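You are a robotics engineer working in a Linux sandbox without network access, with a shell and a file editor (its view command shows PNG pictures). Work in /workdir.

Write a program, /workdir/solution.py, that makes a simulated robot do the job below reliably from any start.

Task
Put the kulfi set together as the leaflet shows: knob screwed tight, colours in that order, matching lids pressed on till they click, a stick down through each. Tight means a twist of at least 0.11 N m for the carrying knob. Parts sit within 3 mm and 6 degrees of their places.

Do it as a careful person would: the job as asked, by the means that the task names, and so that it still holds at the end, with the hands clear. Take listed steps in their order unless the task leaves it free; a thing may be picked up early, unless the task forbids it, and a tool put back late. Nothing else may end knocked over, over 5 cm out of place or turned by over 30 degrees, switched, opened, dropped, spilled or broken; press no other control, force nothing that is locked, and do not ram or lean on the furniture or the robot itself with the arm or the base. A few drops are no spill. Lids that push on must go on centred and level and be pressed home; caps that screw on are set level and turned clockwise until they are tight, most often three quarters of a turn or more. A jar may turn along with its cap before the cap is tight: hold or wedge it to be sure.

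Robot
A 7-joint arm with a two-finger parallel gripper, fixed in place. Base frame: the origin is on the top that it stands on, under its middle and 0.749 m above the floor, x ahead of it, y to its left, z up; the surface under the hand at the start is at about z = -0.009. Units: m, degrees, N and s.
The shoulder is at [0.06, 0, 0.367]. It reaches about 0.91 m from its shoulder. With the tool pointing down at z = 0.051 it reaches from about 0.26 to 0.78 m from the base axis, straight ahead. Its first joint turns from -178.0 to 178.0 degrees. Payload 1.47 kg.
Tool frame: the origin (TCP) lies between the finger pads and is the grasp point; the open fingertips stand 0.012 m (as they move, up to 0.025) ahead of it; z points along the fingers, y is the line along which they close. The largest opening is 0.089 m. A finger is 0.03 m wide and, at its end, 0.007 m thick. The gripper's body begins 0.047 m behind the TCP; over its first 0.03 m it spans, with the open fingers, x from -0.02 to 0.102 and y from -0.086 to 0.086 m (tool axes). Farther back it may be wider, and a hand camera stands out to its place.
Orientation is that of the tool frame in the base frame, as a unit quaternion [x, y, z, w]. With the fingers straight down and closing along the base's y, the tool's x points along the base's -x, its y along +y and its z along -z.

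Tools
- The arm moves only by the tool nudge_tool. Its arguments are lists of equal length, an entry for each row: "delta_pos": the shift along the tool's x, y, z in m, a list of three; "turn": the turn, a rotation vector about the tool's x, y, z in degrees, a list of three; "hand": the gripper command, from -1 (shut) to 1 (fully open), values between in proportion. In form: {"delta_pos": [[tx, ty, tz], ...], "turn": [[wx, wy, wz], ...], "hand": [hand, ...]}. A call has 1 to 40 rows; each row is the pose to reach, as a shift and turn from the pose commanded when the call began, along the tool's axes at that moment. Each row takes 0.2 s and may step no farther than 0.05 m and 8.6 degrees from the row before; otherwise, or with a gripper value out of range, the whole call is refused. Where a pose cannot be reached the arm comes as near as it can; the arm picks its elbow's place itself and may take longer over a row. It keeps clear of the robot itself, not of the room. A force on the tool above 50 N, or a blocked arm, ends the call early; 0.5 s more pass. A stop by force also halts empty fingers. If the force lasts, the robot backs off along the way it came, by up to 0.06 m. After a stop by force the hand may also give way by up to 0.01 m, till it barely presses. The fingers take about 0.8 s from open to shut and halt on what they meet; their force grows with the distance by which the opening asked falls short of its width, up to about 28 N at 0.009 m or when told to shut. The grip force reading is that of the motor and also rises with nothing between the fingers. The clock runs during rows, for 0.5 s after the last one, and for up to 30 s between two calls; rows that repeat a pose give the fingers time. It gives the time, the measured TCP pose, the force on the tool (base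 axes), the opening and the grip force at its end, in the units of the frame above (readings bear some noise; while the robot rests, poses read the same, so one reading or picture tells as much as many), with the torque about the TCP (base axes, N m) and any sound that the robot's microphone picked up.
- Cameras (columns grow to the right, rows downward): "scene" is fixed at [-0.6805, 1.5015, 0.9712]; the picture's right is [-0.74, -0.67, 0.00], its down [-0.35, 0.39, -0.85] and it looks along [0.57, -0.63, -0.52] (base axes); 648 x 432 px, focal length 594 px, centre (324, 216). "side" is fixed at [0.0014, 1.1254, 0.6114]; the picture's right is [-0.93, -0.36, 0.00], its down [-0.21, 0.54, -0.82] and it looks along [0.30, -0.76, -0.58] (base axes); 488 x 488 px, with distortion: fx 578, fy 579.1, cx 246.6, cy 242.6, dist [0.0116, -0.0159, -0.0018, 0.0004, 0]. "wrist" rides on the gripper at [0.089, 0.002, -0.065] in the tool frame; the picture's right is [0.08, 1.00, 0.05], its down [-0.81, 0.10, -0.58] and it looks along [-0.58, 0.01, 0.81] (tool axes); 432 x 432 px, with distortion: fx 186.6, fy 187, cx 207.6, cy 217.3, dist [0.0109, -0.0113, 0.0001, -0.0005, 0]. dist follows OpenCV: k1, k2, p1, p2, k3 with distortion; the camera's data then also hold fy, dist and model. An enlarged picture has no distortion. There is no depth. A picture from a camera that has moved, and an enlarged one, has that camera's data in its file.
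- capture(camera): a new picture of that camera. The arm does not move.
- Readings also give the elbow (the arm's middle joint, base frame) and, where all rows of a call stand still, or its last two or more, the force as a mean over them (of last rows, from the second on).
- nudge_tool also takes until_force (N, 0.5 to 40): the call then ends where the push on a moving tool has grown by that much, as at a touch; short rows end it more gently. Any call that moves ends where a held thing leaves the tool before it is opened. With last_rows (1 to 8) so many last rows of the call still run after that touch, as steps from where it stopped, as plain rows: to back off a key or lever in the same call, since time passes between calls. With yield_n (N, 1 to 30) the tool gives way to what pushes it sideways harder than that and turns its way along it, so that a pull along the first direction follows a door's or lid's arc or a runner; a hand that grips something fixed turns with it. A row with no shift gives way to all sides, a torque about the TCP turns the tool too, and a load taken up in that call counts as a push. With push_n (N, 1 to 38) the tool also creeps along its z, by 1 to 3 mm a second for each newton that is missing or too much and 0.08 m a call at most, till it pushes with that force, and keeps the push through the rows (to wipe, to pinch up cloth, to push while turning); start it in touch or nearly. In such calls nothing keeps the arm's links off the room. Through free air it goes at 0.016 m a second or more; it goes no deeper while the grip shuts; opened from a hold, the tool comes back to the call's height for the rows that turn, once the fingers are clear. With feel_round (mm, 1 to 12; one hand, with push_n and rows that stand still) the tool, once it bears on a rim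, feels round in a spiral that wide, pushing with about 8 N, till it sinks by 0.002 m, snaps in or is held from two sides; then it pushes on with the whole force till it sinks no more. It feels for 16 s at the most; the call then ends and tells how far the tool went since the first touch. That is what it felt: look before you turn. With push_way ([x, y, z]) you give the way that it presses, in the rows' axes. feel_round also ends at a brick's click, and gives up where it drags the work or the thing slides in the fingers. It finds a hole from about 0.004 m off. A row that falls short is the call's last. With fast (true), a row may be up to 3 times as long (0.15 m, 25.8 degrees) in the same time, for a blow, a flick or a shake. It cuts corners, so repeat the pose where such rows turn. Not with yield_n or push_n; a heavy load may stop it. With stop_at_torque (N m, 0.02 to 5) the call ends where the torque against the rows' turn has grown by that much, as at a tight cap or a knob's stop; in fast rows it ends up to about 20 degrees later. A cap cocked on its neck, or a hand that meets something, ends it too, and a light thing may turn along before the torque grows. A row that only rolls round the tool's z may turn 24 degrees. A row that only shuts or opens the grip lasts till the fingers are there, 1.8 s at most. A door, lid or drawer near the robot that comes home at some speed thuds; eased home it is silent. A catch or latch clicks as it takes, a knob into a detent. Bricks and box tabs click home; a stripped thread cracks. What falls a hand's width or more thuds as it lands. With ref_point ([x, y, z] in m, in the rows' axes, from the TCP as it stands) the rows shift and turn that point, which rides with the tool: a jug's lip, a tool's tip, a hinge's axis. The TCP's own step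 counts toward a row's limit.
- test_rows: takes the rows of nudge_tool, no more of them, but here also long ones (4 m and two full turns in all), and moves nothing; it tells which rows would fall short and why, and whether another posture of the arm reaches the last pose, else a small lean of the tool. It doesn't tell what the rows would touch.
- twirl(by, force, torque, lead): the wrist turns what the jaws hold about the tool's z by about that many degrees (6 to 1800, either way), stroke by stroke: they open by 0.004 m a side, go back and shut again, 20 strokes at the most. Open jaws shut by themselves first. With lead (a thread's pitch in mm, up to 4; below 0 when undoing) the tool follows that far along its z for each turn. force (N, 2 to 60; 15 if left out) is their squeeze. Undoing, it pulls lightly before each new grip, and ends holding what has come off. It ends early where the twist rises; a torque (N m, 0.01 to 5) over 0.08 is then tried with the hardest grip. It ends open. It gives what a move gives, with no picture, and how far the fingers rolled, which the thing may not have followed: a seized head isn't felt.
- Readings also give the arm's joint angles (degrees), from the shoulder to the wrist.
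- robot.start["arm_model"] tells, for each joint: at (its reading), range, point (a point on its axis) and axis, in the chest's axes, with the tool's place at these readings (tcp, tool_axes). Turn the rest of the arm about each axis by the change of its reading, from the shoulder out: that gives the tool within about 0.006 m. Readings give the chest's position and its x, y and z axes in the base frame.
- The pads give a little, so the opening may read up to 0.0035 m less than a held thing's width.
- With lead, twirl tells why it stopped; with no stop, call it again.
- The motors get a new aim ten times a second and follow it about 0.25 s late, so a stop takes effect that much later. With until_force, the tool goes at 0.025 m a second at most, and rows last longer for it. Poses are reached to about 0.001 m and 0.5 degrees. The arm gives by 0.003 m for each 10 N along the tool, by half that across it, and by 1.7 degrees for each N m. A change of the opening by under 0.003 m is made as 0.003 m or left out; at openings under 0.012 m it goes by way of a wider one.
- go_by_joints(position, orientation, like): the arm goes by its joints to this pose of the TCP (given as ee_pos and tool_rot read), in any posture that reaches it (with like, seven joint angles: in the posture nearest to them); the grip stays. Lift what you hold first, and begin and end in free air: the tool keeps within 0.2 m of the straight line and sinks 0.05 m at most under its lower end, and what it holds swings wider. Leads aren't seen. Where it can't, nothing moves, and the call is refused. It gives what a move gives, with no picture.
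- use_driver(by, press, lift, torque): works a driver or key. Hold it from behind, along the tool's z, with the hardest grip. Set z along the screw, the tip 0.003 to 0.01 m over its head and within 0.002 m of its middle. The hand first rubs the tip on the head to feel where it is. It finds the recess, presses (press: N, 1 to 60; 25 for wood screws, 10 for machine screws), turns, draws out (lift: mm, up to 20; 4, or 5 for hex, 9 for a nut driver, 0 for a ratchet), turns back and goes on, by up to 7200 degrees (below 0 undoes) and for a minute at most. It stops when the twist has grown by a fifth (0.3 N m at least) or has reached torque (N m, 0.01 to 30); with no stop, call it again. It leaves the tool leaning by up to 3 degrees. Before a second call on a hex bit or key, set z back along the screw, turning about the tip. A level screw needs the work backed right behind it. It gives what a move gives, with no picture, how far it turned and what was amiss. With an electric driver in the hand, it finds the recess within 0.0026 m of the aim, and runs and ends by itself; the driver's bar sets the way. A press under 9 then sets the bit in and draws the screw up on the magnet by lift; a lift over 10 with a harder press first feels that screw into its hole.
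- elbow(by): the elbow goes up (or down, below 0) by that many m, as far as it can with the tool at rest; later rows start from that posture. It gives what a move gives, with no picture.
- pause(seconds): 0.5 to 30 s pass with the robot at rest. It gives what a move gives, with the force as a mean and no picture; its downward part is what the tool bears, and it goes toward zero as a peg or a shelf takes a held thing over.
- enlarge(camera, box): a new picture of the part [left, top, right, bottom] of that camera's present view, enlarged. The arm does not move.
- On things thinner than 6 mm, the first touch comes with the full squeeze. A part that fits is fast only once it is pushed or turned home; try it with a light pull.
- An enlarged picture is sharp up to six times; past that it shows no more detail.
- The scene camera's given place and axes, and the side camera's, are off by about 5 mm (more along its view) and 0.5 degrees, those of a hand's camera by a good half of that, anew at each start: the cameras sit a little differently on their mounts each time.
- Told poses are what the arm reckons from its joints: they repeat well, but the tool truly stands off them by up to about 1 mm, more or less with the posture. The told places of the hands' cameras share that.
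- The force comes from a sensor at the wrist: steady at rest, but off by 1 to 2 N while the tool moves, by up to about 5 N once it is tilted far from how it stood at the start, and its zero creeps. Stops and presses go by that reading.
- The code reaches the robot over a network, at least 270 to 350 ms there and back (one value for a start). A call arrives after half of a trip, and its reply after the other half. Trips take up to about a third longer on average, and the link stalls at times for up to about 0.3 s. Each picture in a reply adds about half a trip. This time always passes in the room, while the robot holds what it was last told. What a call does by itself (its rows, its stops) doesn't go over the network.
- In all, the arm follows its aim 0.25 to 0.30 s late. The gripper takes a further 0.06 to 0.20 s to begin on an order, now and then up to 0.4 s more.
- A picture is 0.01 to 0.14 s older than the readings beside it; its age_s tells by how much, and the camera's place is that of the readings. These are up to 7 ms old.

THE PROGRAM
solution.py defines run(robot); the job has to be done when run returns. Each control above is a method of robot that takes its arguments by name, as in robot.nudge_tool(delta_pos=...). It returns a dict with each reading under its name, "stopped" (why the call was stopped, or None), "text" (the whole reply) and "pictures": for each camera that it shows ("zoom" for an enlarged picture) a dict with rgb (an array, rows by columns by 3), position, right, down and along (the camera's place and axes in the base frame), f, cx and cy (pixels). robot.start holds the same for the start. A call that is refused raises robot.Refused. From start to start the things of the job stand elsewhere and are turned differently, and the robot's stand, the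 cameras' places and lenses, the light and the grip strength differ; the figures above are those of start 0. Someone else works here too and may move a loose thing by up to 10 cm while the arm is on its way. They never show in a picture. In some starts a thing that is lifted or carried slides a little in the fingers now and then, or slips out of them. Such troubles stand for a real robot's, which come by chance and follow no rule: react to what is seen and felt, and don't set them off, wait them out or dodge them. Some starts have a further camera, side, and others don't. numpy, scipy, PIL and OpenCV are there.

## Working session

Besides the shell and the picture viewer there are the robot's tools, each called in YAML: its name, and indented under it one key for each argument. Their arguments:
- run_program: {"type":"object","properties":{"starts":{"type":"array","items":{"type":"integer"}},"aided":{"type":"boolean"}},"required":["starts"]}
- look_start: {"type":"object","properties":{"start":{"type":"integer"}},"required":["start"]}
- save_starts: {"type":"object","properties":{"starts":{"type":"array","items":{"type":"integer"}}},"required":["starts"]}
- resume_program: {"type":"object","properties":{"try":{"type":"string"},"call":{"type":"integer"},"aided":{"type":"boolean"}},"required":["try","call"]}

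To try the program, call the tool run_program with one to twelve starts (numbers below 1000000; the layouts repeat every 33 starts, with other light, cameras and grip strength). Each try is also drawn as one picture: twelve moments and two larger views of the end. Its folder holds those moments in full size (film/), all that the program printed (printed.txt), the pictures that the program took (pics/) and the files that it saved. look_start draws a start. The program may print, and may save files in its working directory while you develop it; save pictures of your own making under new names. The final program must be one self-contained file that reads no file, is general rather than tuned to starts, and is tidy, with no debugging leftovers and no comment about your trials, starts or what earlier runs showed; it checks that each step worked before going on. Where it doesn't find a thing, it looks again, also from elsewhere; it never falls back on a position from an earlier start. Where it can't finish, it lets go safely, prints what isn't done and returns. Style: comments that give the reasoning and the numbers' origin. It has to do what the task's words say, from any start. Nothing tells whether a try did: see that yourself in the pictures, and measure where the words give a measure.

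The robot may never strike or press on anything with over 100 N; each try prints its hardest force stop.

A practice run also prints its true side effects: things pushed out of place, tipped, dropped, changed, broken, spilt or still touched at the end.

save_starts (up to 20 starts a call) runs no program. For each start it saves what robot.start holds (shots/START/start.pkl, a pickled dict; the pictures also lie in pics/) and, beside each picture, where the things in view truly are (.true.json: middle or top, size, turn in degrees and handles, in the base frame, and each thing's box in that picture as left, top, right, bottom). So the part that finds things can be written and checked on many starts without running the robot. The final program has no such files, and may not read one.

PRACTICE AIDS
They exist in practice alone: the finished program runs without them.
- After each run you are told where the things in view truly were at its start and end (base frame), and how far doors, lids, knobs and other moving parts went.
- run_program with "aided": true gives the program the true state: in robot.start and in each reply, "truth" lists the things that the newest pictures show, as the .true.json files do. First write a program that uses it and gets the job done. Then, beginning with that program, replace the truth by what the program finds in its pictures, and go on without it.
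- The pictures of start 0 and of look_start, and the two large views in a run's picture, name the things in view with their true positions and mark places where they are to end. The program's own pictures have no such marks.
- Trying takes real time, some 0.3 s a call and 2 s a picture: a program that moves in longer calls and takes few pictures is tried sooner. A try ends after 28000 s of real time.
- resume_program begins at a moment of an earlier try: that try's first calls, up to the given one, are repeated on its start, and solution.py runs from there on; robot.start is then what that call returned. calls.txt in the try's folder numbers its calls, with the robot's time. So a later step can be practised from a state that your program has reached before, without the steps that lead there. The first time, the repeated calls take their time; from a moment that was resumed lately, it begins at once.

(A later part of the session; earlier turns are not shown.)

run_program:
  starts: [237,238,239,240,241,242,243,244,245,246,247,248]

```text
start 237: the program ran to its end; ended at 1348 s after 692 calls; force stops 0; side effects: none; picture: runs/035_start237/film.png
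truly, at the start (base frame, m): kulfi stand middle [0.268, 0.171, 0.057], turned -67.0 degrees; yellow kulfi mould middle [0.297, 0.422, 0.048], turned -62.0 degrees; bamboo stick middle [0.419, 0.36, 0.079], turned -81.0 degrees; green kulfi mould middle [0.103, 0.475, 0.044], turned -143.0 degrees; bamboo stick middle [0.385, 0.364, 0.078], turned -114.0 degrees; pink kulfi mould middle [0.301, 0.323, 0.048], turned -65.0 degrees; bamboo stick middle [0.424, 0.406, 0.079], turned -101.0 degrees; yellow kulfi mould middle [0.229, 0.316, 0.048], turned -135.0 degrees; bamboo stick middle [0.39, 0.413, 0.079], turned -101.0 degrees; green kulfi mould middle [0.338, 0.489, 0.048], turned -83.0 degrees; bamboo stick middle [0.437, 0.451, 0.079], turned -101.0 degrees; pink kulfi mould middle [0.232, 0.568, 0.044], turned 156.0 degrees; bamboo stick middle [0.4, 0.457, 0.079], turned -62.0 degrees; carrying knob middle [0.368, -0.063, 0.016], turned 143.0 degrees; yellow mould lid middle [0.22, -0.006, 0.009], turned 153.0 degrees; green mould lid middle [0.376, -0.124, 0.009], turned -89.0 degrees
truly, at the end (base frame, m): kulfi stand middle [0.268, 0.171, 0.057], turned -67.0 degrees; yellow kulfi mould middle [0.242, 0.23, 0.052], turned 129.0 degrees; bamboo stick middle [0.229, 0.119, 0.083], turned -103.0 degrees; green kulfi mould middle [0.203, 0.179, 0.052], turned -116.0 degrees; bamboo stick middle [0.203, 0.179, 0.083], turned -156.0 degrees; pink kulfi mould middle [0.229, 0.118, 0.052], turned -86.0 degrees; bamboo stick middle [0.242, 0.231, 0.083], turned -97.0 degrees; yellow kulfi mould middle [0.293, 0.111, 0.052], turned -174.0 degrees; bamboo stick middle [0.292, 0.111, 0.083], turned -61.0 degrees; green kulfi mould middle [0.333, 0.163, 0.052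], turned -77.0 degrees; bamboo stick middle [0.308, 0.222, 0.083], turned -110.0 degrees; pink kulfi mould middle [0.307, 0.222, 0.052], turned -131.0 degrees; bamboo stick middle [0.334, 0.163, 0.083], turned -82.0 degrees; carrying knob middle [0.268, 0.171, 0.127], turned 3.0 degrees; yellow mould lid middle [0.242, 0.23, 0.106], turned -83.0 degrees; green mould lid middle [0.203, 0.179, 0.106], turned -15.0 degrees

start 238: the program ran to its end; ended at 1422 s after 696 calls; force stops 0; side effects: none; picture: runs/035_start238/film.png
truly, at the start (base frame, m): kulfi stand middle [0.179, 0.237, 0.057], turned -58.0 degrees; green kulfi mould middle [-0.166, 0.49, 0.044], turned -51.0 degrees; bamboo stick middle [0.139, 0.478, 0.077], turned -70.0 degrees; yellow kulfi mould middle [0.034, 0.453, 0.048], turned -76.0 degrees; bamboo stick middle [0.108, 0.464, 0.077], turned -62.0 degrees; pink kulfi mould middle [0.074, 0.383, 0.048], turned -118.0 degrees; bamboo stick middle [0.121, 0.521, 0.077], turned -35.0 degrees; green kulfi mould middle [0.003, 0.509, 0.048], turned -134.0 degrees; bamboo stick middle [0.088, 0.503, 0.077], turned -62.0 degrees; yellow kulfi mould middle [0.026, 0.326, 0.048], turned 166.0 degrees; bamboo stick middle [0.099, 0.557, 0.077], turned -30.0 degrees; pink kulfi mould middle [-0.127, 0.382, 0.044], turned 177.0 degrees; bamboo stick middle [0.07, 0.546, 0.077], turned -131.0 degrees; carrying knob middle [0.403, 0.147, 0.017], turned -109.0 degrees; green mould lid middle [0.478, -0.007, 0.011], turned 112.0 degrees; yellow mould lid middle [0.388, -0.001, 0.011], turned -134.0 degrees
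truly, at the end (base frame, m): kulfi stand middle [0.179, 0.237, 0.057], turned -58.0 degrees; green kulfi mould middle [0.146, 0.289, 0.052], turned -40.0 degrees; bamboo stick middle [0.139, 0.478, 0.077], turned -70.0 degrees; yellow kulfi mould middle [0.034, 0.453, 0.048], turned -76.0 degrees; bamboo stick middle [0.108, 0.464, 0.077], turned -62.0 degrees; pink kulfi mould middle [0.074, 0.383, 0.048], turned -118.0 degrees; bamboo stick middle [0.121, 0.521, 0.077], turned -35.0 degrees; green kulfi mould middle [0.212, 0.182, 0.052], turned -135.0 degrees; bamboo stick middle [0.088, 0.503, 0.077], turned -62.0 degrees; yellow kulfi mould middle [0.022, 0.323, 0.048], turned 165.0 degrees; bamboo stick middle [0.099, 0.557, 0.077], turned -30.0 degrees; pink kulfi mould middle [-0.127, 0.382, 0.044], turned 177.0 degrees; bamboo stick middle [0.069, 0.546, 0.077], turned -131.0 degrees; carrying knob middle [0.179, 0.237, 0.124], turned 37.0 degrees; green mould lid middle [0.478, -0.007, 0.011], turned 112.0 degrees; yellow mould lid middle [0.388, -0.001, 0.011], turned -134.0 degrees
239 the way down is out of reach
261 the way down is out of reach
289 the way down is out of reach
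300 the arm finds no way there
378 the way down is out of reach
402 the way down is out of reach
429 the way down is out of reach
527 the way down is out of reach
558 the way down is out of reach
585 the way down is out of reach
659 the way down is out of reach
Stopped: the way down is out of reach.  Not fitted: 4 x mould, 6 x lid, 6 x stick

start 239: the program ran to its end; ended at 1338 s after 694 calls; force stops 0; side effects: none; picture: runs/035_start239/film.png
truly, at the start (base frame, m): kulfi stand middle [0.255, 0.191, 0.063], turned -88.0 degrees; green kulfi mould middle [0.063, 0.551, 0.053], turned 15.0 degrees; bamboo stick middle [0.289, 0.431, 0.085], turned -79.0 degrees; pink kulfi mould middle [0.13, 0.525, 0.053], turned -8.0 degrees; bamboo stick middle [0.248, 0.427, 0.085], turned -110.0 degrees; yellow kulfi mould middle [0.147, 0.454, 0.053], turned 11.0 degrees; bamboo stick middle [0.28, 0.478, 0.085], turned -49.0 degrees; green kulfi mould middle [0.114, 0.366, 0.053], turned -65.0 degrees; bamboo stick middle [0.244, 0.468, 0.085], turned -96.0 degrees; pink kulfi mould middle [0.045, 0.487, 0.053], turned -164.0 degrees; bamboo stick middle [0.27, 0.525, 0.085], turned -77.0 degrees; yellow kulfi mould middle [0.178, 0.367, 0.053], turned 142.0 degrees; bamboo stick middle [0.234, 0.518, 0.085], turned -56.0 degrees; carrying knob middle [0.364, -0.015, 0.02], turned 99.0 degrees; green mould lid middle [0.177, 0.034, 0.013], turned 42.0 degrees; pink mould lid middle [0.201, -0.066, 0.013], turned -117.0 degrees
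truly, at the end (base frame, m): kulfi stand middle [0.255, 0.192, 0.063], turned -87.0 degrees; green kulfi mould middle [0.251, 0.261, 0.057], turned -25.0 degrees; bamboo stick middle [0.259, 0.124, 0.089], turned -99.0 degrees; pink kulfi mould middle [0.315, 0.16, 0.057], turned -148.0 degrees; bamboo stick middle [0.198, 0.155, 0.089], turned -137.0 degrees; yellow kulfi mould middle [0.312, 0.229, 0.057], turned -120.0 degrees; bamboo stick middle [0.316, 0.16, 0.089], turned -79.0 degrees; green kulfi mould middle [0.258, 0.124, 0.057], turned 74.0 degrees; bamboo stick middle [0.194, 0.224, 0.089], turned -177.0 degrees; pink kulfi mould middle [0.194, 0.224, 0.057], turned -95.0 degrees; bamboo stick middle [0.313, 0.229, 0.089], turned -105.0 degrees; yellow kulfi mould middle [0.197, 0.155, 0.057], turned 102.0 degrees; bamboo stick middle [0.252, 0.261, 0.089], turned -78.0 degrees; carrying knob middle [0.255, 0.192, 0.135], turned 148.0 degrees; green mould lid middle [0.251, 0.261, 0.113], turned 92.0 degrees; pink mould lid middle [0.315, 0.16, 0.113], turned -67.0 degrees

start 240: the program ran to its end; ended at 1324 s after 691 calls; force stops 0; side effects: none; picture: runs/035_start240/film.png
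truly, at the start (base frame, m): kulfi stand middle [0.309, 0.135, 0.055], turned -97.0 degrees; yellow kulfi mould middle [0.266, 0.339, 0.046], turned 154.0 degrees; bamboo stick middle [0.393, 0.354, 0.076], turned -99.0 degrees; pink kulfi mould middle [0.203, 0.346, 0.046], turned -44.0 degrees; bamboo stick middle [0.359, 0.363, 0.076], turned -99.0 degrees; green kulfi mould middle [0.11, 0.534, 0.042], turned 128.0 degrees; bamboo stick middle [0.396, 0.403, 0.076], turned -95.0 degrees; yellow kulfi mould middle [0.279, 0.521, 0.046], turned -30.0 degrees; bamboo stick middle [0.366, 0.408, 0.076], turned -99.0 degrees; pink kulfi mould middle [0.025, 0.414, 0.042], turned -161.0 degrees; bamboo stick middle [0.402, 0.446, 0.076], turned -130.0 degrees; green kulfi mould middle [0.309, 0.415, 0.046], turned 15.0 degrees; bamboo stick middle [0.372, 0.449, 0.076], turned -99.0 degrees; carrying knob middle [0.369, -0.074, 0.015], turned -163.0 degrees; yellow mould lid middle [0.297, -0.22, 0.009], turned -45.0 degrees; pink mould lid middle [0.372, -0.187, 0.009], turned 152.0 degrees
truly, at the end (base frame, m): kulfi stand middle [0.309, 0.134, 0.055], turned -97.0 degrees; yellow kulfi mould middle [0.3, 0.069, 0.05], turned 2.0 degrees; bamboo stick middle [0.301, 0.069, 0.081], turned -164.0 degrees; pink kulfi mould middle [0.257, 0.173, 0.05], turned 16.0 degrees; bamboo stick middle [0.25, 0.108, 0.081], turned 40.0 degrees; green kulfi mould middle [0.368, 0.16, 0.05], turned -140.0 degrees; bamboo stick middle [0.361, 0.096, 0.081], turned -125.0 degrees; yellow kulfi mould middle [0.316, 0.198, 0.05], turned -59.0 degrees; bamboo stick middle [0.257, 0.173, 0.081], turned 132.0 degrees; pink kulfi mould middle [0.36, 0.096, 0.05], turned 149.0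 degrees; bamboo stick middle [0.368, 0.16, 0.081], turned -151.0 degrees; green kulfi mould middle [0.249, 0.108, 0.05], turned 114.0 degrees; bamboo stick middle [0.317, 0.198, 0.081], turned -99.0 degrees; carrying knob middle [0.309, 0.134, 0.124], turned 171.0 degrees; yellow mould lid middle [0.3, 0.069, 0.104], turned 9.0 degrees; pink mould lid middle [0.257, 0.173, 0.104], turned -147.0 degrees

start 241: the program ran to its end; ended at 1489 s after 755 calls; force stops 0; side effects: none; picture: runs/035_start241/film.png
truly, at the start (base frame, m): kulfi stand middle [0.256, 0.17, 0.056], turned -97.0 degrees; yellow kulfi mould middle [0.251, 0.365, 0.046], turned 107.0 degrees; bamboo stick middle [0.367, 0.404, 0.078], turned -87.0 degrees; pink kulfi mould middle [0.179, 0.37, 0.046], turned -109.0 degrees; bamboo stick middle [0.331, 0.402, 0.078], turned -87.0 degrees; green kulfi mould middle [0.076, 0.502, 0.042], turned -45.0 degrees; bamboo stick middle [0.365, 0.451, 0.078], turned -87.0 degrees; yellow kulfi mould middle [0.278, 0.516, 0.046], turned 51.0 degrees; bamboo stick middle [0.329, 0.45, 0.078], turned -87.0 degrees; pink kulfi mould middle [0.073, 0.58, 0.042], turned -172.0 degrees; bamboo stick middle [0.368, 0.498, 0.078], turned -58.0 degrees; green kulfi mould middle [0.256, 0.423, 0.046], turned 87.0 degrees; bamboo stick middle [0.332, 0.493, 0.078], turned -75.0 degrees; carrying knob middle [0.385, 0.015, 0.013], turned 166.0 degrees; yellow mould lid middle [0.323, -0.109, 0.007], turned -134.0 degrees; pink mould lid middle [0.316, 0.01, 0.007], turned -147.0 degrees
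truly, at the end (base frame, m): kulfi stand middle [0.257, 0.17, 0.056], turned -97.0 degrees; yellow kulfi mould middle [0.248, 0.102, 0.05], turned -53.0 degrees; bamboo stick middle [0.249, 0.103, 0.082], turned -78.0 degrees; pink kulfi mould middle [0.202, 0.21, 0.05], turned -19.0 degrees; bamboo stick middle [0.194, 0.144, 0.082], turned -118.0 degrees; green kulfi mould middle [0.318, 0.196, 0.05], turned -110.0 degrees; bamboo stick middle [0.311, 0.129, 0.082], turned -127.0 degrees; yellow kulfi mould middle [0.265, 0.237, 0.05], turned 87.0 degrees; bamboo stick middle [0.202, 0.21, 0.082], turned 14.0 degrees; pink kulfi mould middle [0.31, 0.129, 0.05], turned 148.0 degrees; bamboo stick middle [0.318, 0.196, 0.082], turned -78.0 degrees; green kulfi mould middle [0.194, 0.143, 0.05], turned 113.0 degrees; bamboo stick middle [0.265, 0.237, 0.082], turned -85.0 degrees; carrying knob middle [0.257, 0.17, 0.127], turned -109.0 degrees; yellow mould lid middle [0.248, 0.102, 0.106], turned -83.0 degrees; pink mould lid middle [0.31, 0.129, 0.106], turned -108.0 degrees
595 it slipped out of the fingers

start 242: the program ran to its end; ended at 1539 s after 768 calls; force stops 0; side effects: none; picture: runs/035_start242/film.png
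truly, at the start (base frame, m): kulfi stand middle [0.294, 0.292, 0.061], turned -96.0 degrees; yellow kulfi mould middle [0.267, 0.609, 0.052], turned 115.0 degrees; bamboo stick middle [0.408, 0.511, 0.082], turned -138.0 degrees; pink kulfi mould middle [0.205, 0.446, 0.052], turned -113.0 degrees; bamboo stick middle [0.373, 0.506, 0.082], turned -77.0 degrees; green kulfi mould middle [0.099, 0.653, 0.048], turned -111.0 degrees; bamboo stick middle [0.403, 0.554, 0.082], turned -83.0 degrees; yellow kulfi mould middle [0.299, 0.445, 0.052], turned 40.0 degrees; bamboo stick middle [0.369, 0.551, 0.082], turned -85.0 degrees; pink kulfi mould middle [0.027, 0.57, 0.048], turned 15.0 degrees; bamboo stick middle [0.397, 0.6, 0.082], turned -122.0 degrees; green kulfi mould middle [0.262, 0.529, 0.052], turned -103.0 degrees; bamboo stick middle [0.366, 0.599, 0.082], turned -139.0 degrees; carrying knob middle [0.277, 0.076, 0.02], turned 176.0 degrees; yellow mould lid middle [0.384, -0.068, 0.014], turned 54.0 degrees; pink mould lid middle [0.215, -0.035, 0.014], turned 6.0 degrees
truly, at the end (base frame, m): kulfi stand middle [0.293, 0.291, 0.061], turned -94.0 degrees; yellow kulfi mould middle [0.299, 0.355, 0.056], turned -95.0 degrees; bamboo stick middle [0.288, 0.226, 0.086], turned -159.0 degrees; pink kulfi mould middle [0.24, 0.327, 0.056], turned -52.0 degrees; bamboo stick middle [0.234, 0.263, 0.086], turned -77.0 degrees; green kulfi mould middle [0.352, 0.319, 0.056], turned 170.0 degrees; bamboo stick middle [0.347, 0.253, 0.086], turned -110.0 degrees; yellow kulfi mould middle [0.288, 0.226, 0.056], turned -18.0 degrees; bamboo stick middle [0.239, 0.327, 0.086], turned -90.0 degrees; pink kulfi mould middle [0.347, 0.253, 0.056], turned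 54.0 degrees; bamboo stick middle [0.352, 0.318, 0.086], turned -132.0 degrees; green kulfi mould middle [0.235, 0.263, 0.056], turned 139.0 degrees; bamboo stick middle [0.299, 0.355, 0.086], turned -116.0 degrees; carrying knob middle [0.293, 0.291, 0.13], turned 100.0 degrees; yellow mould lid middle [0.288, 0.226, 0.109], turned 107.0 degrees; pink mould lid middle [0.347, 0.253, 0.109], turned 51.0 degrees
270 it slipped out of the fingers

start 243: the program ran to its end; ended at 1476 s after 729 calls; force stops 0; side effects: none; picture: runs/035_start243/film.png
truly, at the start (base frame, m): kulfi stand middle [0.298, -0.367, 0.059], turned 135.0 degrees; green kulfi mould middle [0.741, -0.239, 0.046], turned 7.0 degrees; bamboo stick middle [0.599, -0.5, 0.08], turned -14.0 degrees; yellow kulfi mould middle [0.477, -0.378, 0.05], turned 168.0 degrees; bamboo stick middle [0.596, -0.529, 0.08], turned -6.0 degrees; pink kulfi mould middle [0.515, -0.294, 0.05], turned 112.0 degrees; bamboo stick middle [0.556, -0.49, 0.08], turned -6.0 degrees; green kulfi mould middle [0.643, -0.344, 0.05], turned 115.0 degrees; bamboo stick middle [0.552, -0.524, 0.08], turned -6.0 degrees; yellow kulfi mould middle [0.629, -0.433, 0.05], turned -108.0 degrees; bamboo stick middle [0.512, -0.486, 0.08], turned -6.0 degrees; pink kulfi mould middle [0.581, -0.385, 0.05], turned -162.0 degrees; bamboo stick middle [0.508, -0.519, 0.08], turned -6.0 degrees; carrying knob middle [-0.087, -0.27, 0.019], turned 138.0 degrees; green mould lid middle [-0.079, -0.175, 0.013], turned -39.0 degrees; yellow mould lid middle [-0.062, -0.343, 0.013], turned -163.0 degrees
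truly, at the end (base frame, m): kulfi stand middle [0.298, -0.366, 0.059], turned 135.0 degrees; green kulfi mould middle [0.359, -0.349, 0.054], turned 178.0 degrees; bamboo stick middle [0.282, -0.427, 0.083], turned -136.0 degrees; yellow kulfi mould middle [0.314, -0.306, 0.054], turned -74.0 degrees; bamboo stick middle [0.344, -0.41, 0.083], turned 63.0 degrees; pink kulfi mould middle [0.254, -0.322, 0.054], turned 97.0 degrees; bamboo stick middle [0.238, -0.384, 0.083], turned -32.0 degrees; green kulfi mould middle [0.238, -0.383, 0.054], turned 26.0 degrees; bamboo stick middle [0.359, -0.35, 0.083], turned -37.0 degrees; yellow kulfi mould middle [0.282, -0.427, 0.054], turned 14.0 degrees; bamboo stick middle [0.254, -0.322, 0.083], turned -13.0 degrees; pink kulfi mould middle [0.343, -0.411, 0.054], turned -130.0 degrees; bamboo stick middle [0.314, -0.307, 0.083], turned -3.0 degrees; carrying knob middle [0.298, -0.366, 0.126], turned -177.0 degrees; green mould lid middle [0.359, -0.349, 0.105], turned 5.0 degrees; yellow mould lid middle [0.314, -0.306, 0.105], turned -111.0 degrees
652 it slipped out of the fingers

start 244: the program ran to its end; ended at 1376 s after 700 calls; force stops 0; side effects: none; picture: runs/035_start244/film.png
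truly, at the start (base frame, m): kulfi stand middle [0.308, 0.062, 0.061], turned -84.0 degrees; yellow kulfi mould middle [0.165, 0.24, 0.051], turned 70.0 degrees; bamboo stick middle [0.363, 0.271, 0.083], turned -95.0 degrees; pink kulfi mould middle [0.285, 0.232, 0.051], turned -135.0 degrees; bamboo stick middle [0.327, 0.274, 0.083], turned -81.0 degrees; green kulfi mould middle [0.18, 0.382, 0.051], turned 150.0 degrees; bamboo stick middle [0.367, 0.316, 0.083], turned -113.0 degrees; yellow kulfi mould middle [0.255, 0.391, 0.051], turned -54.0 degrees; bamboo stick middle [0.326, 0.323, 0.083], turned -95.0 degrees; pink kulfi mould middle [0.106, 0.373, 0.047], turned 13.0 degrees; bamboo stick middle [0.371, 0.368, 0.083], turned -74.0 degrees; green kulfi mould middle [0.257, 0.33, 0.051], turned -72.0 degrees; bamboo stick middle [0.334, 0.37, 0.083], turned -95.0 degrees; carrying knob middle [0.314, -0.327, 0.018], turned 36.0 degrees; yellow mould lid middle [0.27, -0.156, 0.011], turned 72.0 degrees; pink mould lid middle [0.218, -0.235, 0.011], turned -175.0 degrees
truly, at the end (base frame, m): kulfi stand middle [0.308, 0.062, 0.061], turned -84.0 degrees; yellow kulfi mould middle [0.316, -0.006, 0.056], turned -51.0 degrees; bamboo stick middle [0.244, 0.091, 0.088], turned -106.0 degrees; pink kulfi mould middle [0.244, 0.09, 0.056], turned 145.0 degrees; bamboo stick middle [0.253, 0.021, 0.088], turned 101.0 degrees; green kulfi mould middle [0.364, 0.103, 0.056], turned 130.0 degrees; bamboo stick middle [0.3, 0.131, 0.088], turned 177.0 degrees; yellow kulfi mould middle [0.3, 0.13, 0.056], turned -104.0 degrees; bamboo stick middle [0.316, -0.006, 0.088], turned 4.0 degrees; pink kulfi mould middle [0.372, 0.034, 0.056], turned -27.0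 degrees; bamboo stick middle [0.365, 0.102, 0.088], turned -113.0 degrees; green kulfi mould middle [0.252, 0.021, 0.056], turned -61.0 degrees; bamboo stick middle [0.372, 0.034, 0.088], turned -143.0 degrees; carrying knob middle [0.308, 0.062, 0.134], turned -48.0 degrees; yellow mould lid middle [0.3, 0.13, 0.112], turned 122.0 degrees; pink mould lid middle [0.372, 0.034, 0.112], turned -115.0 degrees

start 245: the program ran to its end; ended at 1357 s after 675 calls; force stops 0; side effects: none; picture: runs/035_start245/film.png
truly, at the start (base frame, m): kulfi stand middle [0.331, 0.062, 0.06], turned -107.0 degrees; green kulfi mould middle [0.296, 0.337, 0.049], turned 18.0 degrees; bamboo stick middle [0.422, 0.264, 0.082], turned -126.0 degrees; pink kulfi mould middle [0.297, 0.411, 0.049], turned 82.0 degrees; bamboo stick middle [0.384, 0.258, 0.082], turned -81.0 degrees; yellow kulfi mould middle [0.186, 0.375, 0.049], turned 133.0 degrees; bamboo stick middle [0.418, 0.311, 0.082], turned -54.0 degrees; green kulfi mould middle [0.315, 0.21, 0.049], turned 75.0 degrees; bamboo stick middle [0.376, 0.306, 0.082], turned -81.0 degrees; pink kulfi mould middle [0.081, 0.32, 0.046], turned 42.0 degrees; bamboo stick middle [0.407, 0.358, 0.082], turned -77.0 degrees; yellow kulfi mould middle [0.205, 0.227, 0.049], turned -74.0 degrees; bamboo stick middle [0.371, 0.356, 0.082], turned -81.0 degrees; carrying knob middle [0.202, -0.303, 0.016], turned -111.0 degrees; green mould lid middle [0.339, -0.202, 0.009], turned 111.0 degrees; pink mould lid middle [0.308, -0.261, 0.009], turned -118.0 degrees
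truly, at the end (base frame, m): kulfi stand middle [0.331, 0.062, 0.06], turned -107.0 degrees; green kulfi mould middle [0.351, 0.129, 0.054], turned 168.0 degrees; bamboo stick middle [0.312, -0.003, 0.087], turned 144.0 degrees; pink kulfi mould middle [0.378, 0.013, 0.054], turned 38.0 degrees; bamboo stick middle [0.265, 0.047, 0.087], turned -122.0 degrees; yellow kulfi mould middle [0.399, 0.078, 0.054], turned 73.0 degrees; bamboo stick middle [0.378, 0.012, 0.087], turned 167.0 degrees; green kulfi mould middle [0.312, -0.003, 0.054], turned -45.0 degrees; bamboo stick middle [0.285, 0.113, 0.087], turned -41.0 degrees; pink kulfi mould middle [0.284, 0.113, 0.054], turned -97.0 degrees; bamboo stick middle [0.398, 0.078, 0.087], turned -134.0 degrees; yellow kulfi mould middle [0.264, 0.047, 0.054], turned -124.0 degrees; bamboo stick middle [0.35, 0.129, 0.087], turned 59.0 degrees; carrying knob middle [0.331, 0.062, 0.133], turned 168.0 degrees; green mould lid middle [0.312, -0.003, 0.111], turned 170.0 degrees; pink mould lid middle [0.378, 0.013, 0.111], turned -86.0 degrees

start 246: the program ran to its end; ended at 1695 s after 861 calls; force stops 0; side effects: none; picture: runs/035_start246/film.png
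truly, at the start (base frame, m): kulfi stand middle [0.281, 0.042, 0.054], turned -118.0 degrees; green kulfi mould middle [0.399, 0.351, 0.045], turned 127.0 degrees; bamboo stick middle [0.44, 0.222, 0.075], turned -117.0 degrees; pink kulfi mould middle [0.276, 0.331, 0.045], turned 0.0 degrees; bamboo stick middle [0.409, 0.238, 0.075], turned -117.0 degrees; yellow kulfi mould middle [0.354, 0.277, 0.045], turned -39.0 degrees; bamboo stick middle [0.461, 0.264, 0.075], turned -117.0 degrees; green kulfi mould middle [0.362, 0.191, 0.045], turned -6.0 degrees; bamboo stick middle [0.432, 0.275, 0.075], turned -157.0 degrees; pink kulfi mould middle [0.237, 0.431, 0.041], turned -3.0 degrees; bamboo stick middle [0.482, 0.305, 0.075], turned -124.0 degrees; yellow kulfi mould middle [0.272, 0.226, 0.045], turned -146.0 degrees; bamboo stick middle [0.456, 0.321, 0.075], turned -63.0 degrees; carrying knob middle [0.305, -0.329, 0.013], turned -159.0 degrees; green mould lid middle [0.162, -0.163, 0.007], turned 154.0 degrees; pink mould lid middle [0.211, -0.277, 0.007], turned -99.0 degrees
truly, at the end (base frame, m): kulfi stand middle [0.281, 0.042, 0.054], turned -118.0 degrees; green kulfi mould middle [0.311, 0.099, 0.049], turned 12.0 degrees; bamboo stick middle [0.25, -0.015, 0.08], turned -136.0 degrees; pink kulfi mould middle [0.246, 0.098, 0.049], turned 97.0 degrees; bamboo stick middle [0.215, 0.041, 0.08], turned -132.0 degrees; yellow kulfi mould middle [0.346, 0.044, 0.049], turned 164.0 degrees; bamboo stick middle [0.314, -0.014, 0.08], turned -99.0 degrees; green kulfi mould middle [0.25, -0.016, 0.049], turned -47.0 degrees; bamboo stick middle [0.246, 0.098, 0.08], turned -137.0 degrees; pink kulfi mould middle [0.314, -0.014, 0.049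], turned -121.0 degrees; bamboo stick middle [0.346, 0.043, 0.08], turned -164.0 degrees; yellow kulfi mould middle [0.215, 0.04, 0.049], turned -36.0 degrees; bamboo stick middle [0.312, 0.099, 0.08], turned 166.0 degrees; carrying knob middle [0.281, 0.042, 0.124], turned -177.0 degrees; green mould lid middle [0.311, 0.099, 0.103], turned -137.0 degrees; pink mould lid middle [0.246, 0.098, 0.103], turned -7.0 degrees
461 the pink lid is not where it should be
736 the stick is no longer where it was

start 247: the program ran to its end; ended at 1348 s after 684 calls; force stops 0; side effects: none; picture: runs/035_start247/film.png
truly, at the start (base frame, m): kulfi stand middle [0.281, 0.184, 0.063], turned -85.0 degrees; yellow kulfi mould middle [0.191, 0.378, 0.054], turned -141.0 degrees; bamboo stick middle [0.354, 0.429, 0.085], turned -118.0 degrees; green kulfi mould middle [0.136, 0.536, 0.054], turned -126.0 degrees; bamboo stick middle [0.321, 0.425, 0.085], turned -92.0 degrees; pink kulfi mould middle [0.236, 0.476, 0.054], turned 111.0 degrees; bamboo stick middle [0.35, 0.474, 0.085], turned -44.0 degrees; yellow kulfi mould middle [0.229, 0.553, 0.054], turned 29.0 degrees; bamboo stick middle [0.318, 0.474, 0.085], turned -74.0 degrees; green kulfi mould middle [0.18, 0.437, 0.054], turned -53.0 degrees; bamboo stick middle [0.347, 0.521, 0.085], turned -47.0 degrees; pink kulfi mould middle [0.275, 0.386, 0.054], turned -59.0 degrees; bamboo stick middle [0.31, 0.519, 0.085], turned -86.0 degrees; carrying knob middle [0.356, 0.019, 0.022], turned 128.0 degrees; yellow mould lid middle [0.179, -0.015, 0.015], turned 153.0 degrees; green mould lid middle [0.261, -0.12, 0.015], turned -177.0 degrees
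truly, at the end (base frame, m): kulfi stand middle [0.281, 0.184, 0.063], turned -85.0 degrees; yellow kulfi mould middle [0.287, 0.117, 0.058], turned 9.0 degrees; bamboo stick middle [0.288, 0.117, 0.09], turned -139.0 degrees; green kulfi mould middle [0.342, 0.155, 0.058], turned -161.0 degrees; bamboo stick middle [0.226, 0.145, 0.09], turned 148.0 degrees; pink kulfi mould middle [0.337, 0.222, 0.058], turned -58.0 degrees; bamboo stick middle [0.342, 0.155, 0.09], turned -75.0 degrees; yellow kulfi mould middle [0.276, 0.25, 0.058], turned 10.0 degrees; bamboo stick middle [0.221, 0.212, 0.09], turned 157.0 degrees; green kulfi mould middle [0.221, 0.211, 0.058], turned 103.0 degrees; bamboo stick middle [0.336, 0.222, 0.09], turned -68.0 degrees; pink kulfi mould middle [0.227, 0.145, 0.058], turned 131.0 degrees; bamboo stick middle [0.275, 0.25, 0.09], turned -102.0 degrees; carrying knob middle [0.281, 0.184, 0.135], turned -161.0 degrees; yellow mould lid middle [0.276, 0.25, 0.113], turned -154.0 degrees; green mould lid middle [0.221, 0.211, 0.113], turned -101.0 degrees

start 248: the program ran to its end; ended at 2230 s after 1306 calls; force stops 0; side effects: none; picture: runs/035_start248/film.png
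truly, at the start (base frame, m): kulfi stand middle [0.318, 0.249, 0.056], turned -67.0 degrees; pink kulfi mould middle [0.251, 0.438, 0.048], turned 117.0 degrees; bamboo stick middle [0.381, 0.484, 0.075], turned -86.0 degrees; yellow kulfi mould middle [0.196, 0.417, 0.048], turned 65.0 degrees; bamboo stick middle [0.349, 0.485, 0.075], turned -86.0 degrees; green kulfi mould middle [0.006, 0.493, 0.043], turned -125.0 degrees; bamboo stick middle [0.373, 0.525, 0.075], turned -58.0 degrees; pink kulfi mould middle [0.156, 0.52, 0.048], turned 90.0 degrees; bamboo stick middle [0.346, 0.527, 0.075], turned -86.0 degrees; yellow kulfi mould middle [0.271, 0.583, 0.048], turned -59.0 degrees; bamboo stick middle [0.372, 0.567, 0.075], turned -71.0 degrees; green kulfi mould middle [0.243, 0.494, 0.048], turned -26.0 degrees; bamboo stick middle [0.343, 0.565, 0.075], turned -86.0 degrees; carrying knob middle [0.246, 0.086, 0.019], turned 78.0 degrees; pink mould lid middle [0.26, -0.014, 0.013], turned 111.0 degrees; yellow mould lid middle [0.411, -0.056, 0.013], turned 23.0 degrees
truly, at the end (base frame, m): kulfi stand middle [0.322, 0.214, 0.056], turned -46.0 degrees; pink kulfi mould middle [0.363, 0.172, 0.051], turned 46.0 degrees; bamboo stick middle [0.381, 0.484, 0.075], turned -86.0 degrees; yellow kulfi mould middle [0.264, 0.2, 0.051], turned 55.0 degrees; bamboo stick middle [0.349, 0.485, 0.075], turned -86.0 degrees; green kulfi mould middle [-0.125, 0.374, 0.015], turned 169.0 degrees; bamboo stick middle [0.373, 0.525, 0.075], turned -58.0 degrees; pink kulfi mould middle [0.281, 0.256, 0.051], turned 36.0 degrees; bamboo stick middle [0.346, 0.527, 0.075], turned -86.0 degrees; yellow kulfi mould middle [0.379, 0.227, 0.051], turned -68.0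 degrees; bamboo stick middle [0.372, 0.567, 0.075], turned -71.0 degrees; green kulfi mould middle [0.304, 0.157, 0.051], turned -66.0 degrees; bamboo stick middle [0.343, 0.565, 0.075], turned -86.0 degrees; carrying knob middle [0.322, 0.214, 0.119], turned -24.0 degrees; pink mould lid middle [0.26, -0.014, 0.013], turned 111.0 degrees; yellow mould lid middle [0.411, -0.056, 0.013], turned 23.0 degrees
73 the fingers met something on the way to the black knob
83 the fingers met something on the way to the black knob
93 the fingers met something on the way to the black knob
175 the fingers met something on the way to the black knob
202 the black stand is not where it should be
349 the black stand is not where it should be
577 it slipped out of the fingers
733 it slipped out of the fingers
785 the arm finds no way there
791 the arm finds no way there
791 the arm finds no way there
791 the arm finds no way there
827 the arm finds no way there
828 the arm finds no way there
834 the arm finds no way there
911 the arm finds no way there
917 the arm finds no way there
917 the arm finds no way there
917 the arm finds no way there
931 the arm finds no way there
933 the arm finds no way there
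938 the arm finds no way there
1009 the arm finds no way there
1015 the arm finds no way there
1015 the arm finds no way there
1015 the arm finds no way there
1025 the arm finds no way there
1036 the arm finds no way there
1037 the arm finds no way there
1104 the arm finds no way there
1110 the arm finds no way there
1110 the arm finds no way there
1110 the arm finds no way there
1123 the arm finds no way there
Stopped: the arm finds no way there.  Not fitted: 1 x mould, 6 x lid, 6 x stick
```

```bash
cd /workdir/dev; grep -v REFUSED ../runs/035_start238/log.txt | grep -E "study|approach|close|put_back|TEXT|SETBACK|persist" | awk -F'[][ ]' '$2>215 && $2<310' | cut -c1-520 | head -40
```

```text
[225 540s] persist> ======== yellow mould r 0.242 real 680
[227 544s] approach> grip [ 24.5 325.8 103.7] yaw 44 lean 0 q [105. -27.  -8. 145.  -4.  62. -40.]
[230 548s] approach at [102. -18.  -6. 154.  -2.  43. -42.]
[235 557s] close opening 41.6 of 43.2 held [ -0.7  -0.  102.1] F [-0.  -0.3  1.1] q [101.   5.  -4. 158.   2.  17. -45.]
[235 557s] approach> grip [115.8 235.3 105.6] yaw 103 lean -0 q [  82.  -48.   -4.  158.   -3.   70. -100.]
[239 564s] TEXT test_rows None None None would fall short: row 2 (row 2: the arm would meet the robot's body; short by 0.031 m and 0.0 degrees; no clear posture reaches the last pose from here)
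[239 564s] SETBACK Setback the way down is out of reach
[239 564s] approach> grip [ 24.5 325.8 103.7] yaw 44 lean 0 q [105. -27.  -8. 145.  -4.  62. -40.]
[242 570s] approach at [101. -18.  -5. 155.  -2.  43. -42.]
[246 582s] put_back [ 23.6 327.3 101.7]
[249 589s] approach> grip [ 25.5 325.1 101.8] yaw 44 lean 0 q [106. -28.  -9. 145.  -4.  62. -40.]
[252 593s] approach at [102. -18.  -6. 155.  -3.  43. -42.]
[257 601s] close opening 41.6 of 43.2 held [  0.2  -0.1 102.6] F [-0.  -0.4  0.9] q [101.   5.  -4. 158.   1.  17. -44.]
[257 601s] approach> grip [115.8 235.3 105.6] yaw -77 lean -0 q [ 82. -48.  -4. 158.  -3.  70.  80.]
[261 609s] TEXT test_rows None None None would fall short: row 2 (row 2: the arm would meet the robot's body; short by 0.031 m and 0.0 degrees; no clear posture reaches the last pose from here)
[261 609s] SETBACK Setback the way down is out of reach
[261 609s] approach> grip [ 25.5 325.1 101.8] yaw 44 lean 0 q [106. -28.  -9. 145.  -4.  62. -40.]
[264 616s] approach at [102. -18.  -7. 155.  -3.  43. -42.]
[268 628s] put_back [ 22.2 328.4 102. ]
[271 635s] approach> grip [ 23.8 326.4 101.8] yaw -106 lean 0 q [ 21.  28.  95. 118. 150. -68. -40.]
[280 656s] approach at [ 33.  32.  81. 127. 141. -55. -32.]
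[285 664s] close opening 41.6 of 43.2 held [  0.3   0.2 102.2] F [ 0.1 -0.2  0.7] q [ 51.  39.  60. 132. 124. -41. -17.]
[285 664s] approach> grip [115.7 235.3 105.6] yaw -77 lean 0 q [-32.  28. 128. 135. 156. -65. -70.]
[289 671s] TEXT test_rows None None None would fall short: row 2 (row 2: the arm would meet the robot's body; short by 0.031 m and 0.0 degrees; no clear posture reaches the last pose from here)
[289 671s] SETBACK Setback the way down is out of reach
[289 671s] approach> grip [ 23.8 326.4 101.8] yaw -106 lean 0 q [ 21.  28.  95. 118. 150. -68. -40.]
[292 677s] approach at [ 32.  31.  81. 127. 141. -54. -32.]
[296 689s] put_back [ 23.7 327.1 101.4]
[300 699s] SETBACK Setback the arm finds no way there
```

```bash
cd /workdir/dev; grep -v REFUSED ../runs/035_start248/log.txt | awk -F'[][ ]' '$2<240' | cut -c1-260 | head -90
```

```text
[65 89s] take_stock #0
      stick [373.6 525.7   4.5] tilt 3.4 m 0.70
      stick [340.9 523.7   4.5] tilt 2.1 m 0.47
      stick [374.7 483.7   4.5] tilt 2.5 m 0.72
      stick [344.1 481.7   4.6] tilt 2.1 m 0.49
      stick [370.1 568.2   4.6] tilt 2.9 m 0.51
      stick [338.4 564.9   4.6] tilt 2.4 m 0.63
      yellow lid [410.2 -53.5   4.6] tilt 0.0 m 0.76
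      yellow lid [ 335.8 -124.4    5.3] tilt 0.0 m 0.76
      green lid [388.5  70.2   4.4] tilt 0.0 m 0.74
      pink lid [ 257.1 -110.3    3.9] tilt 0.0 m 0.73
      pink lid [258.7 -11.9   4. ] tilt 0.0 m 0.72
      green lid [324.5   6.6   6.1] tilt 0.0 m 0.71
      black knob [243.4  87.5   4.4] tilt 0.0 m 0.73
      yellow mould [193.2 415.9   1.9] tilt 0.0 m 0.94
      yellow mould [269.5 581.9   0.6] tilt 0.0 m 0.90
      pink mould [154.1 518.1   0.7] tilt 0.0 m 0.89
      pink mould [248.4 436.7   3.3] tilt 0.0 m 0.85
      green mould [  4.3 492.5  -4.4] tilt 0.0 m 0.81
      green mould [240.6 492.9   0.4] tilt 0.0 m 0.80
[65 89s] study black stand [317.  248.1  -4.5] tilt 0.0 m 0.76 s 0.932 mount [ 1.9 -0.5  7.6  1.5 -0.2  2.3] ['pink', 'yellow', 'green']
[65 89s] persist> ======== black knob r 0.357 real 180
[66 114s] approach> grip [245.3  88.6  40.3] yaw 4 lean -10 q [ 32. -39.  -6. 162.  -4.  66.   0.]
[69 121s] approach at [ 32. -11.  -8. 171.  -5.  30.  -0.]
[70 121s]   #1 recheck black knob [244.7  86.1   1.9] tilt 0.0 m 0.69 d(tool) [0.8 1.8 2.4] turn [0. 0. 0.]
[70 121s] recheck black knob [244.7  86.1   1.9] tilt 0.0 m 0.69
[72 123s]   #2 measure_straddle black knob [244.7  85.9   1.9] tilt 0.3 m 0.72 d(tool) [0.1 0.2 0. ] turn [ 0.  -0.3 -0. ]
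[73 127s] SETBACK Setback the fingers met something on the way to the black knob
[76 133s] approach> grip [246.9  86.1  37.8] yaw -25 lean -10 q [ 23. -39.  -3. 163.   2.  66.  20.]
[79 139s] approach at [ 26. -11.  -5. 171.   6.  29.  16.]
[80 139s]   #3 recheck black knob [244.8  86.1   1.8] tilt 0.0 m 0.70 d(tool) [ 0.2 -0.   0.1] turn [0. 0. 0.]
[80 139s] recheck black knob [244.8  86.1   1.8] tilt 0.0 m 0.70
[82 141s]   #4 measure_straddle black knob [244.5  85.9   1.4] tilt 0.2 m 0.70 d(tool) [-0.2  0.1  0.4] turn [-0.1 -0.2  0. ]
[83 144s] SETBACK Setback the fingers met something on the way to the black knob
[86 151s] approach> grip [246.2  87.8  37.7] yaw -155 lean 10 q [ 11. -42.  19. 163.   9.  66. 150.]
[89 158s] approach at [  2. -12.  32. 171.   7.  29. 156.]
[90 158s]   #5 recheck black knob [244.5  86.2   1.1] tilt 0.0 m 0.60 d(tool) [0.  0.2 0.7] turn [0. 0. 0.]
[90 158s] recheck black knob [244.5  86.2   1.1] tilt 0.0 m 0.60
[92 160s]   #6 measure_straddle black knob [244.7  86.1   1.2] tilt 0.3 m 0.60 d(tool) [-0.1 -0.  -0.1] turn [0.2 0.2 0. ]
[93 163s] SETBACK Setback the fingers met something on the way to the black knob
[151 239s] follow_stand black stand [315.8 248.8  -4.5] tilt 0.0 m 0.76 yaw -67.4
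[167 268s] follow_stand black stand [316.8 248.2  -4.5] tilt 0.0 m 0.76 yaw -67.6
[167 268s] take_stock #7
      stick [373.4 527.5   3.9] tilt 3.9 m 0.34
      stick [340.6 522.9   3.7] tilt 2.1 m 0.37
      stick [376.4 486.    3.7] tilt 2.6 m 0.40
      stick [344.  482.9   3.7] tilt 1.5 m 0.40
      stick [336.9 564.3   4. ] tilt 2.8 m 0.45
      yellow lid [410.2 -53.4   3.9] tilt 0.0 m 0.78
      pink lid [258.8 -12.    4.4] tilt 0.0 m 0.75
      pink lid [ 256.6 -110.1    3.4] tilt 0.0 m 0.75
      yellow lid [ 336.1 -124.9    3.8] tilt 0.0 m 0.75
      green lid [388.4  70.2   4.4] tilt 0.0 m 0.71
      green lid [323.8   6.5   5.6] tilt 0.0 m 0.69
      black knob [243.3  87.3   5.3] tilt 0.0 m 0.77
      yellow mould [193.  415.7   2.6] tilt 0.0 m 0.90
      pink mould [154.3 518.5  -1.2] tilt 0.0 m 0.88
      yellow mould [268.6 581.8   0.4] tilt 0.0 m 0.86
      green mould [  4.5 491.6  -4.9] tilt 0.0 m 0.81
      pink mould [247.6 437.7   1.9] tilt 0.0 m 0.79
      green mould [239.9 492.6  -0.2] tilt 0.0 m 0.78
[167 268s] look_round [1, 1, 1, 1, 1, 1, 1]
      * black knob [243.3  87.3   5.3] tilt 0.0 m 0.77
[168 290s] approach> grip [245.4  87.7  41.2] yaw 165 lean 10 q [  53.  -44.  -30.  162.  -18.   69. -150.]
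[171 297s] approach at [  59.  -15.  -43.  171.  -17.   31. -156.]
[172 297s]   #8 recheck black knob [245.1  85.6   0.5] tilt 0.0 m 0.59 d(tool) [-2.4 -2.   4.5] turn [0. 0. 0.]
[172 297s] recheck black knob [245.1  85.6   0.5] tilt 0.0 m 0.59
[174 299s]   #9 measure_straddle black knob [245.1  85.7   1. ] tilt 0.5 m 0.61 d(tool) [-0.1  0.2 -0.6] turn [0.2 0.4 0. ]
[175 302s] SETBACK Setback the fingers met something on the way to the black knob
[178 309s] approach> grip [248.2  84.5  36.1] yaw 136 lean 15 q [  34.  -37.  -21.  161.   -4.   67. -140.]
[181 314s] approach at [  43.   -8.  -30.  168.    8.   31. -154.]
[182 314s]   #10 recheck black knob [245.1  86.    0.5] tilt 0.0 m 0.62 d(tool) [0.2 0.3 0. ] turn [0. 0. 0.]
[182 314s] recheck black knob [245.1  86.    0.5] tilt 0.0 m 0.62
[184 316s]   #11 measure_straddle black knob [244.6  85.7   1.3] tilt 0.6 m 0.65 d(tool) [ 0.4 -0.1 -0.7] turn [0.5 0.2 0.1]
[186 320s] close opening 29.0 of 29.1 held [-6.4 -0.4 36. ] F [-0.  -0.   0.7] q [  15.   14.    9.  167.   39.   13. -175.]
[186 320s] approach> grip [313.7 249.3 140.9] yaw -65 lean 15 q [ 14. -23.  38. 153.   0.  41.  70.]
[191 333s] approach at [ 10. -18.  42. 155.  -4.  34.  74.]
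[192 333s]   #12 measure_set_down black stand [316.7 248.4  -4.5] tilt 0.2 m 0.64 d(tool) [-0.1 -0.2  0. ] turn [ 0.  -0.2  0.2]
[195 337s]   #13 fit_held black knob [317.5 248.3 131.8] tilt 0.3 m 0.65 d(tool) [ 0.7  0.2 -0.5] turn [0.1 0.2 0. ]
[195 337s]   #14 fit_held black knob [317.5 248.3 131.8] tilt 0.3 m 0.65 d(tool) [ 0.7  0.2 -0.5] turn [0.1 0.2 0. ]
[199 344s]   #15 fit_held black knob [316.8 247.8 107.9] tilt 0.1 m 0.60 d(tool) [-0.1  0.1 -0. ] turn [0.2 0.1 0.1]
[199 344s]   #16 fit_held black knob [316.8 247.8 107.9] tilt 0.1 m 0.59 d(tool) [-0.1  0.1 -0.1] turn [0.2 0.1 0.1]
[200 346s] lower False off [0. 0. 0.] foot-seat [ 0.1 -0.  14. ] F [-0.4 -0.1 -0.2] q [ -3.  -5.  52. 156. -24.  24.  91.]
[202 348s]   #17 measure_set_down black stand [313.  243.2  -4.4] tilt 0.2 m 0.63 d(tool) [-1.8  6.  -0.5] turn [-0.2 -0.2  0. ]
[202 348s] SETBACK Unseen the black stand is not where it should be
[202 348s] approach> grip [248.2  84.5  36.1] yaw 136 lean 15 q [  34.  -37.  -21.  161.   -4.   67. -140.]
[206 358s] approach at [  44.   -8.  -31.  168.    8.   32. -154.]
[207 358s]   #18 fit_held black knob [263.2  78.5  72.5] tilt 0.8 m 0.61 d(tool) [-0.1 -0.1  0. ] turn [-0.3 -1.1 -0.1]
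[207 358s]   #19 fit_held black knob [263.2  78.5  72.5] tilt 0.8 m 0.61 d(tool) [-0.1 -0.1  0. ] turn [-0.3 -1.1 -0.1]
[210 369s] put_back [250.5  83.4  37.1]
```

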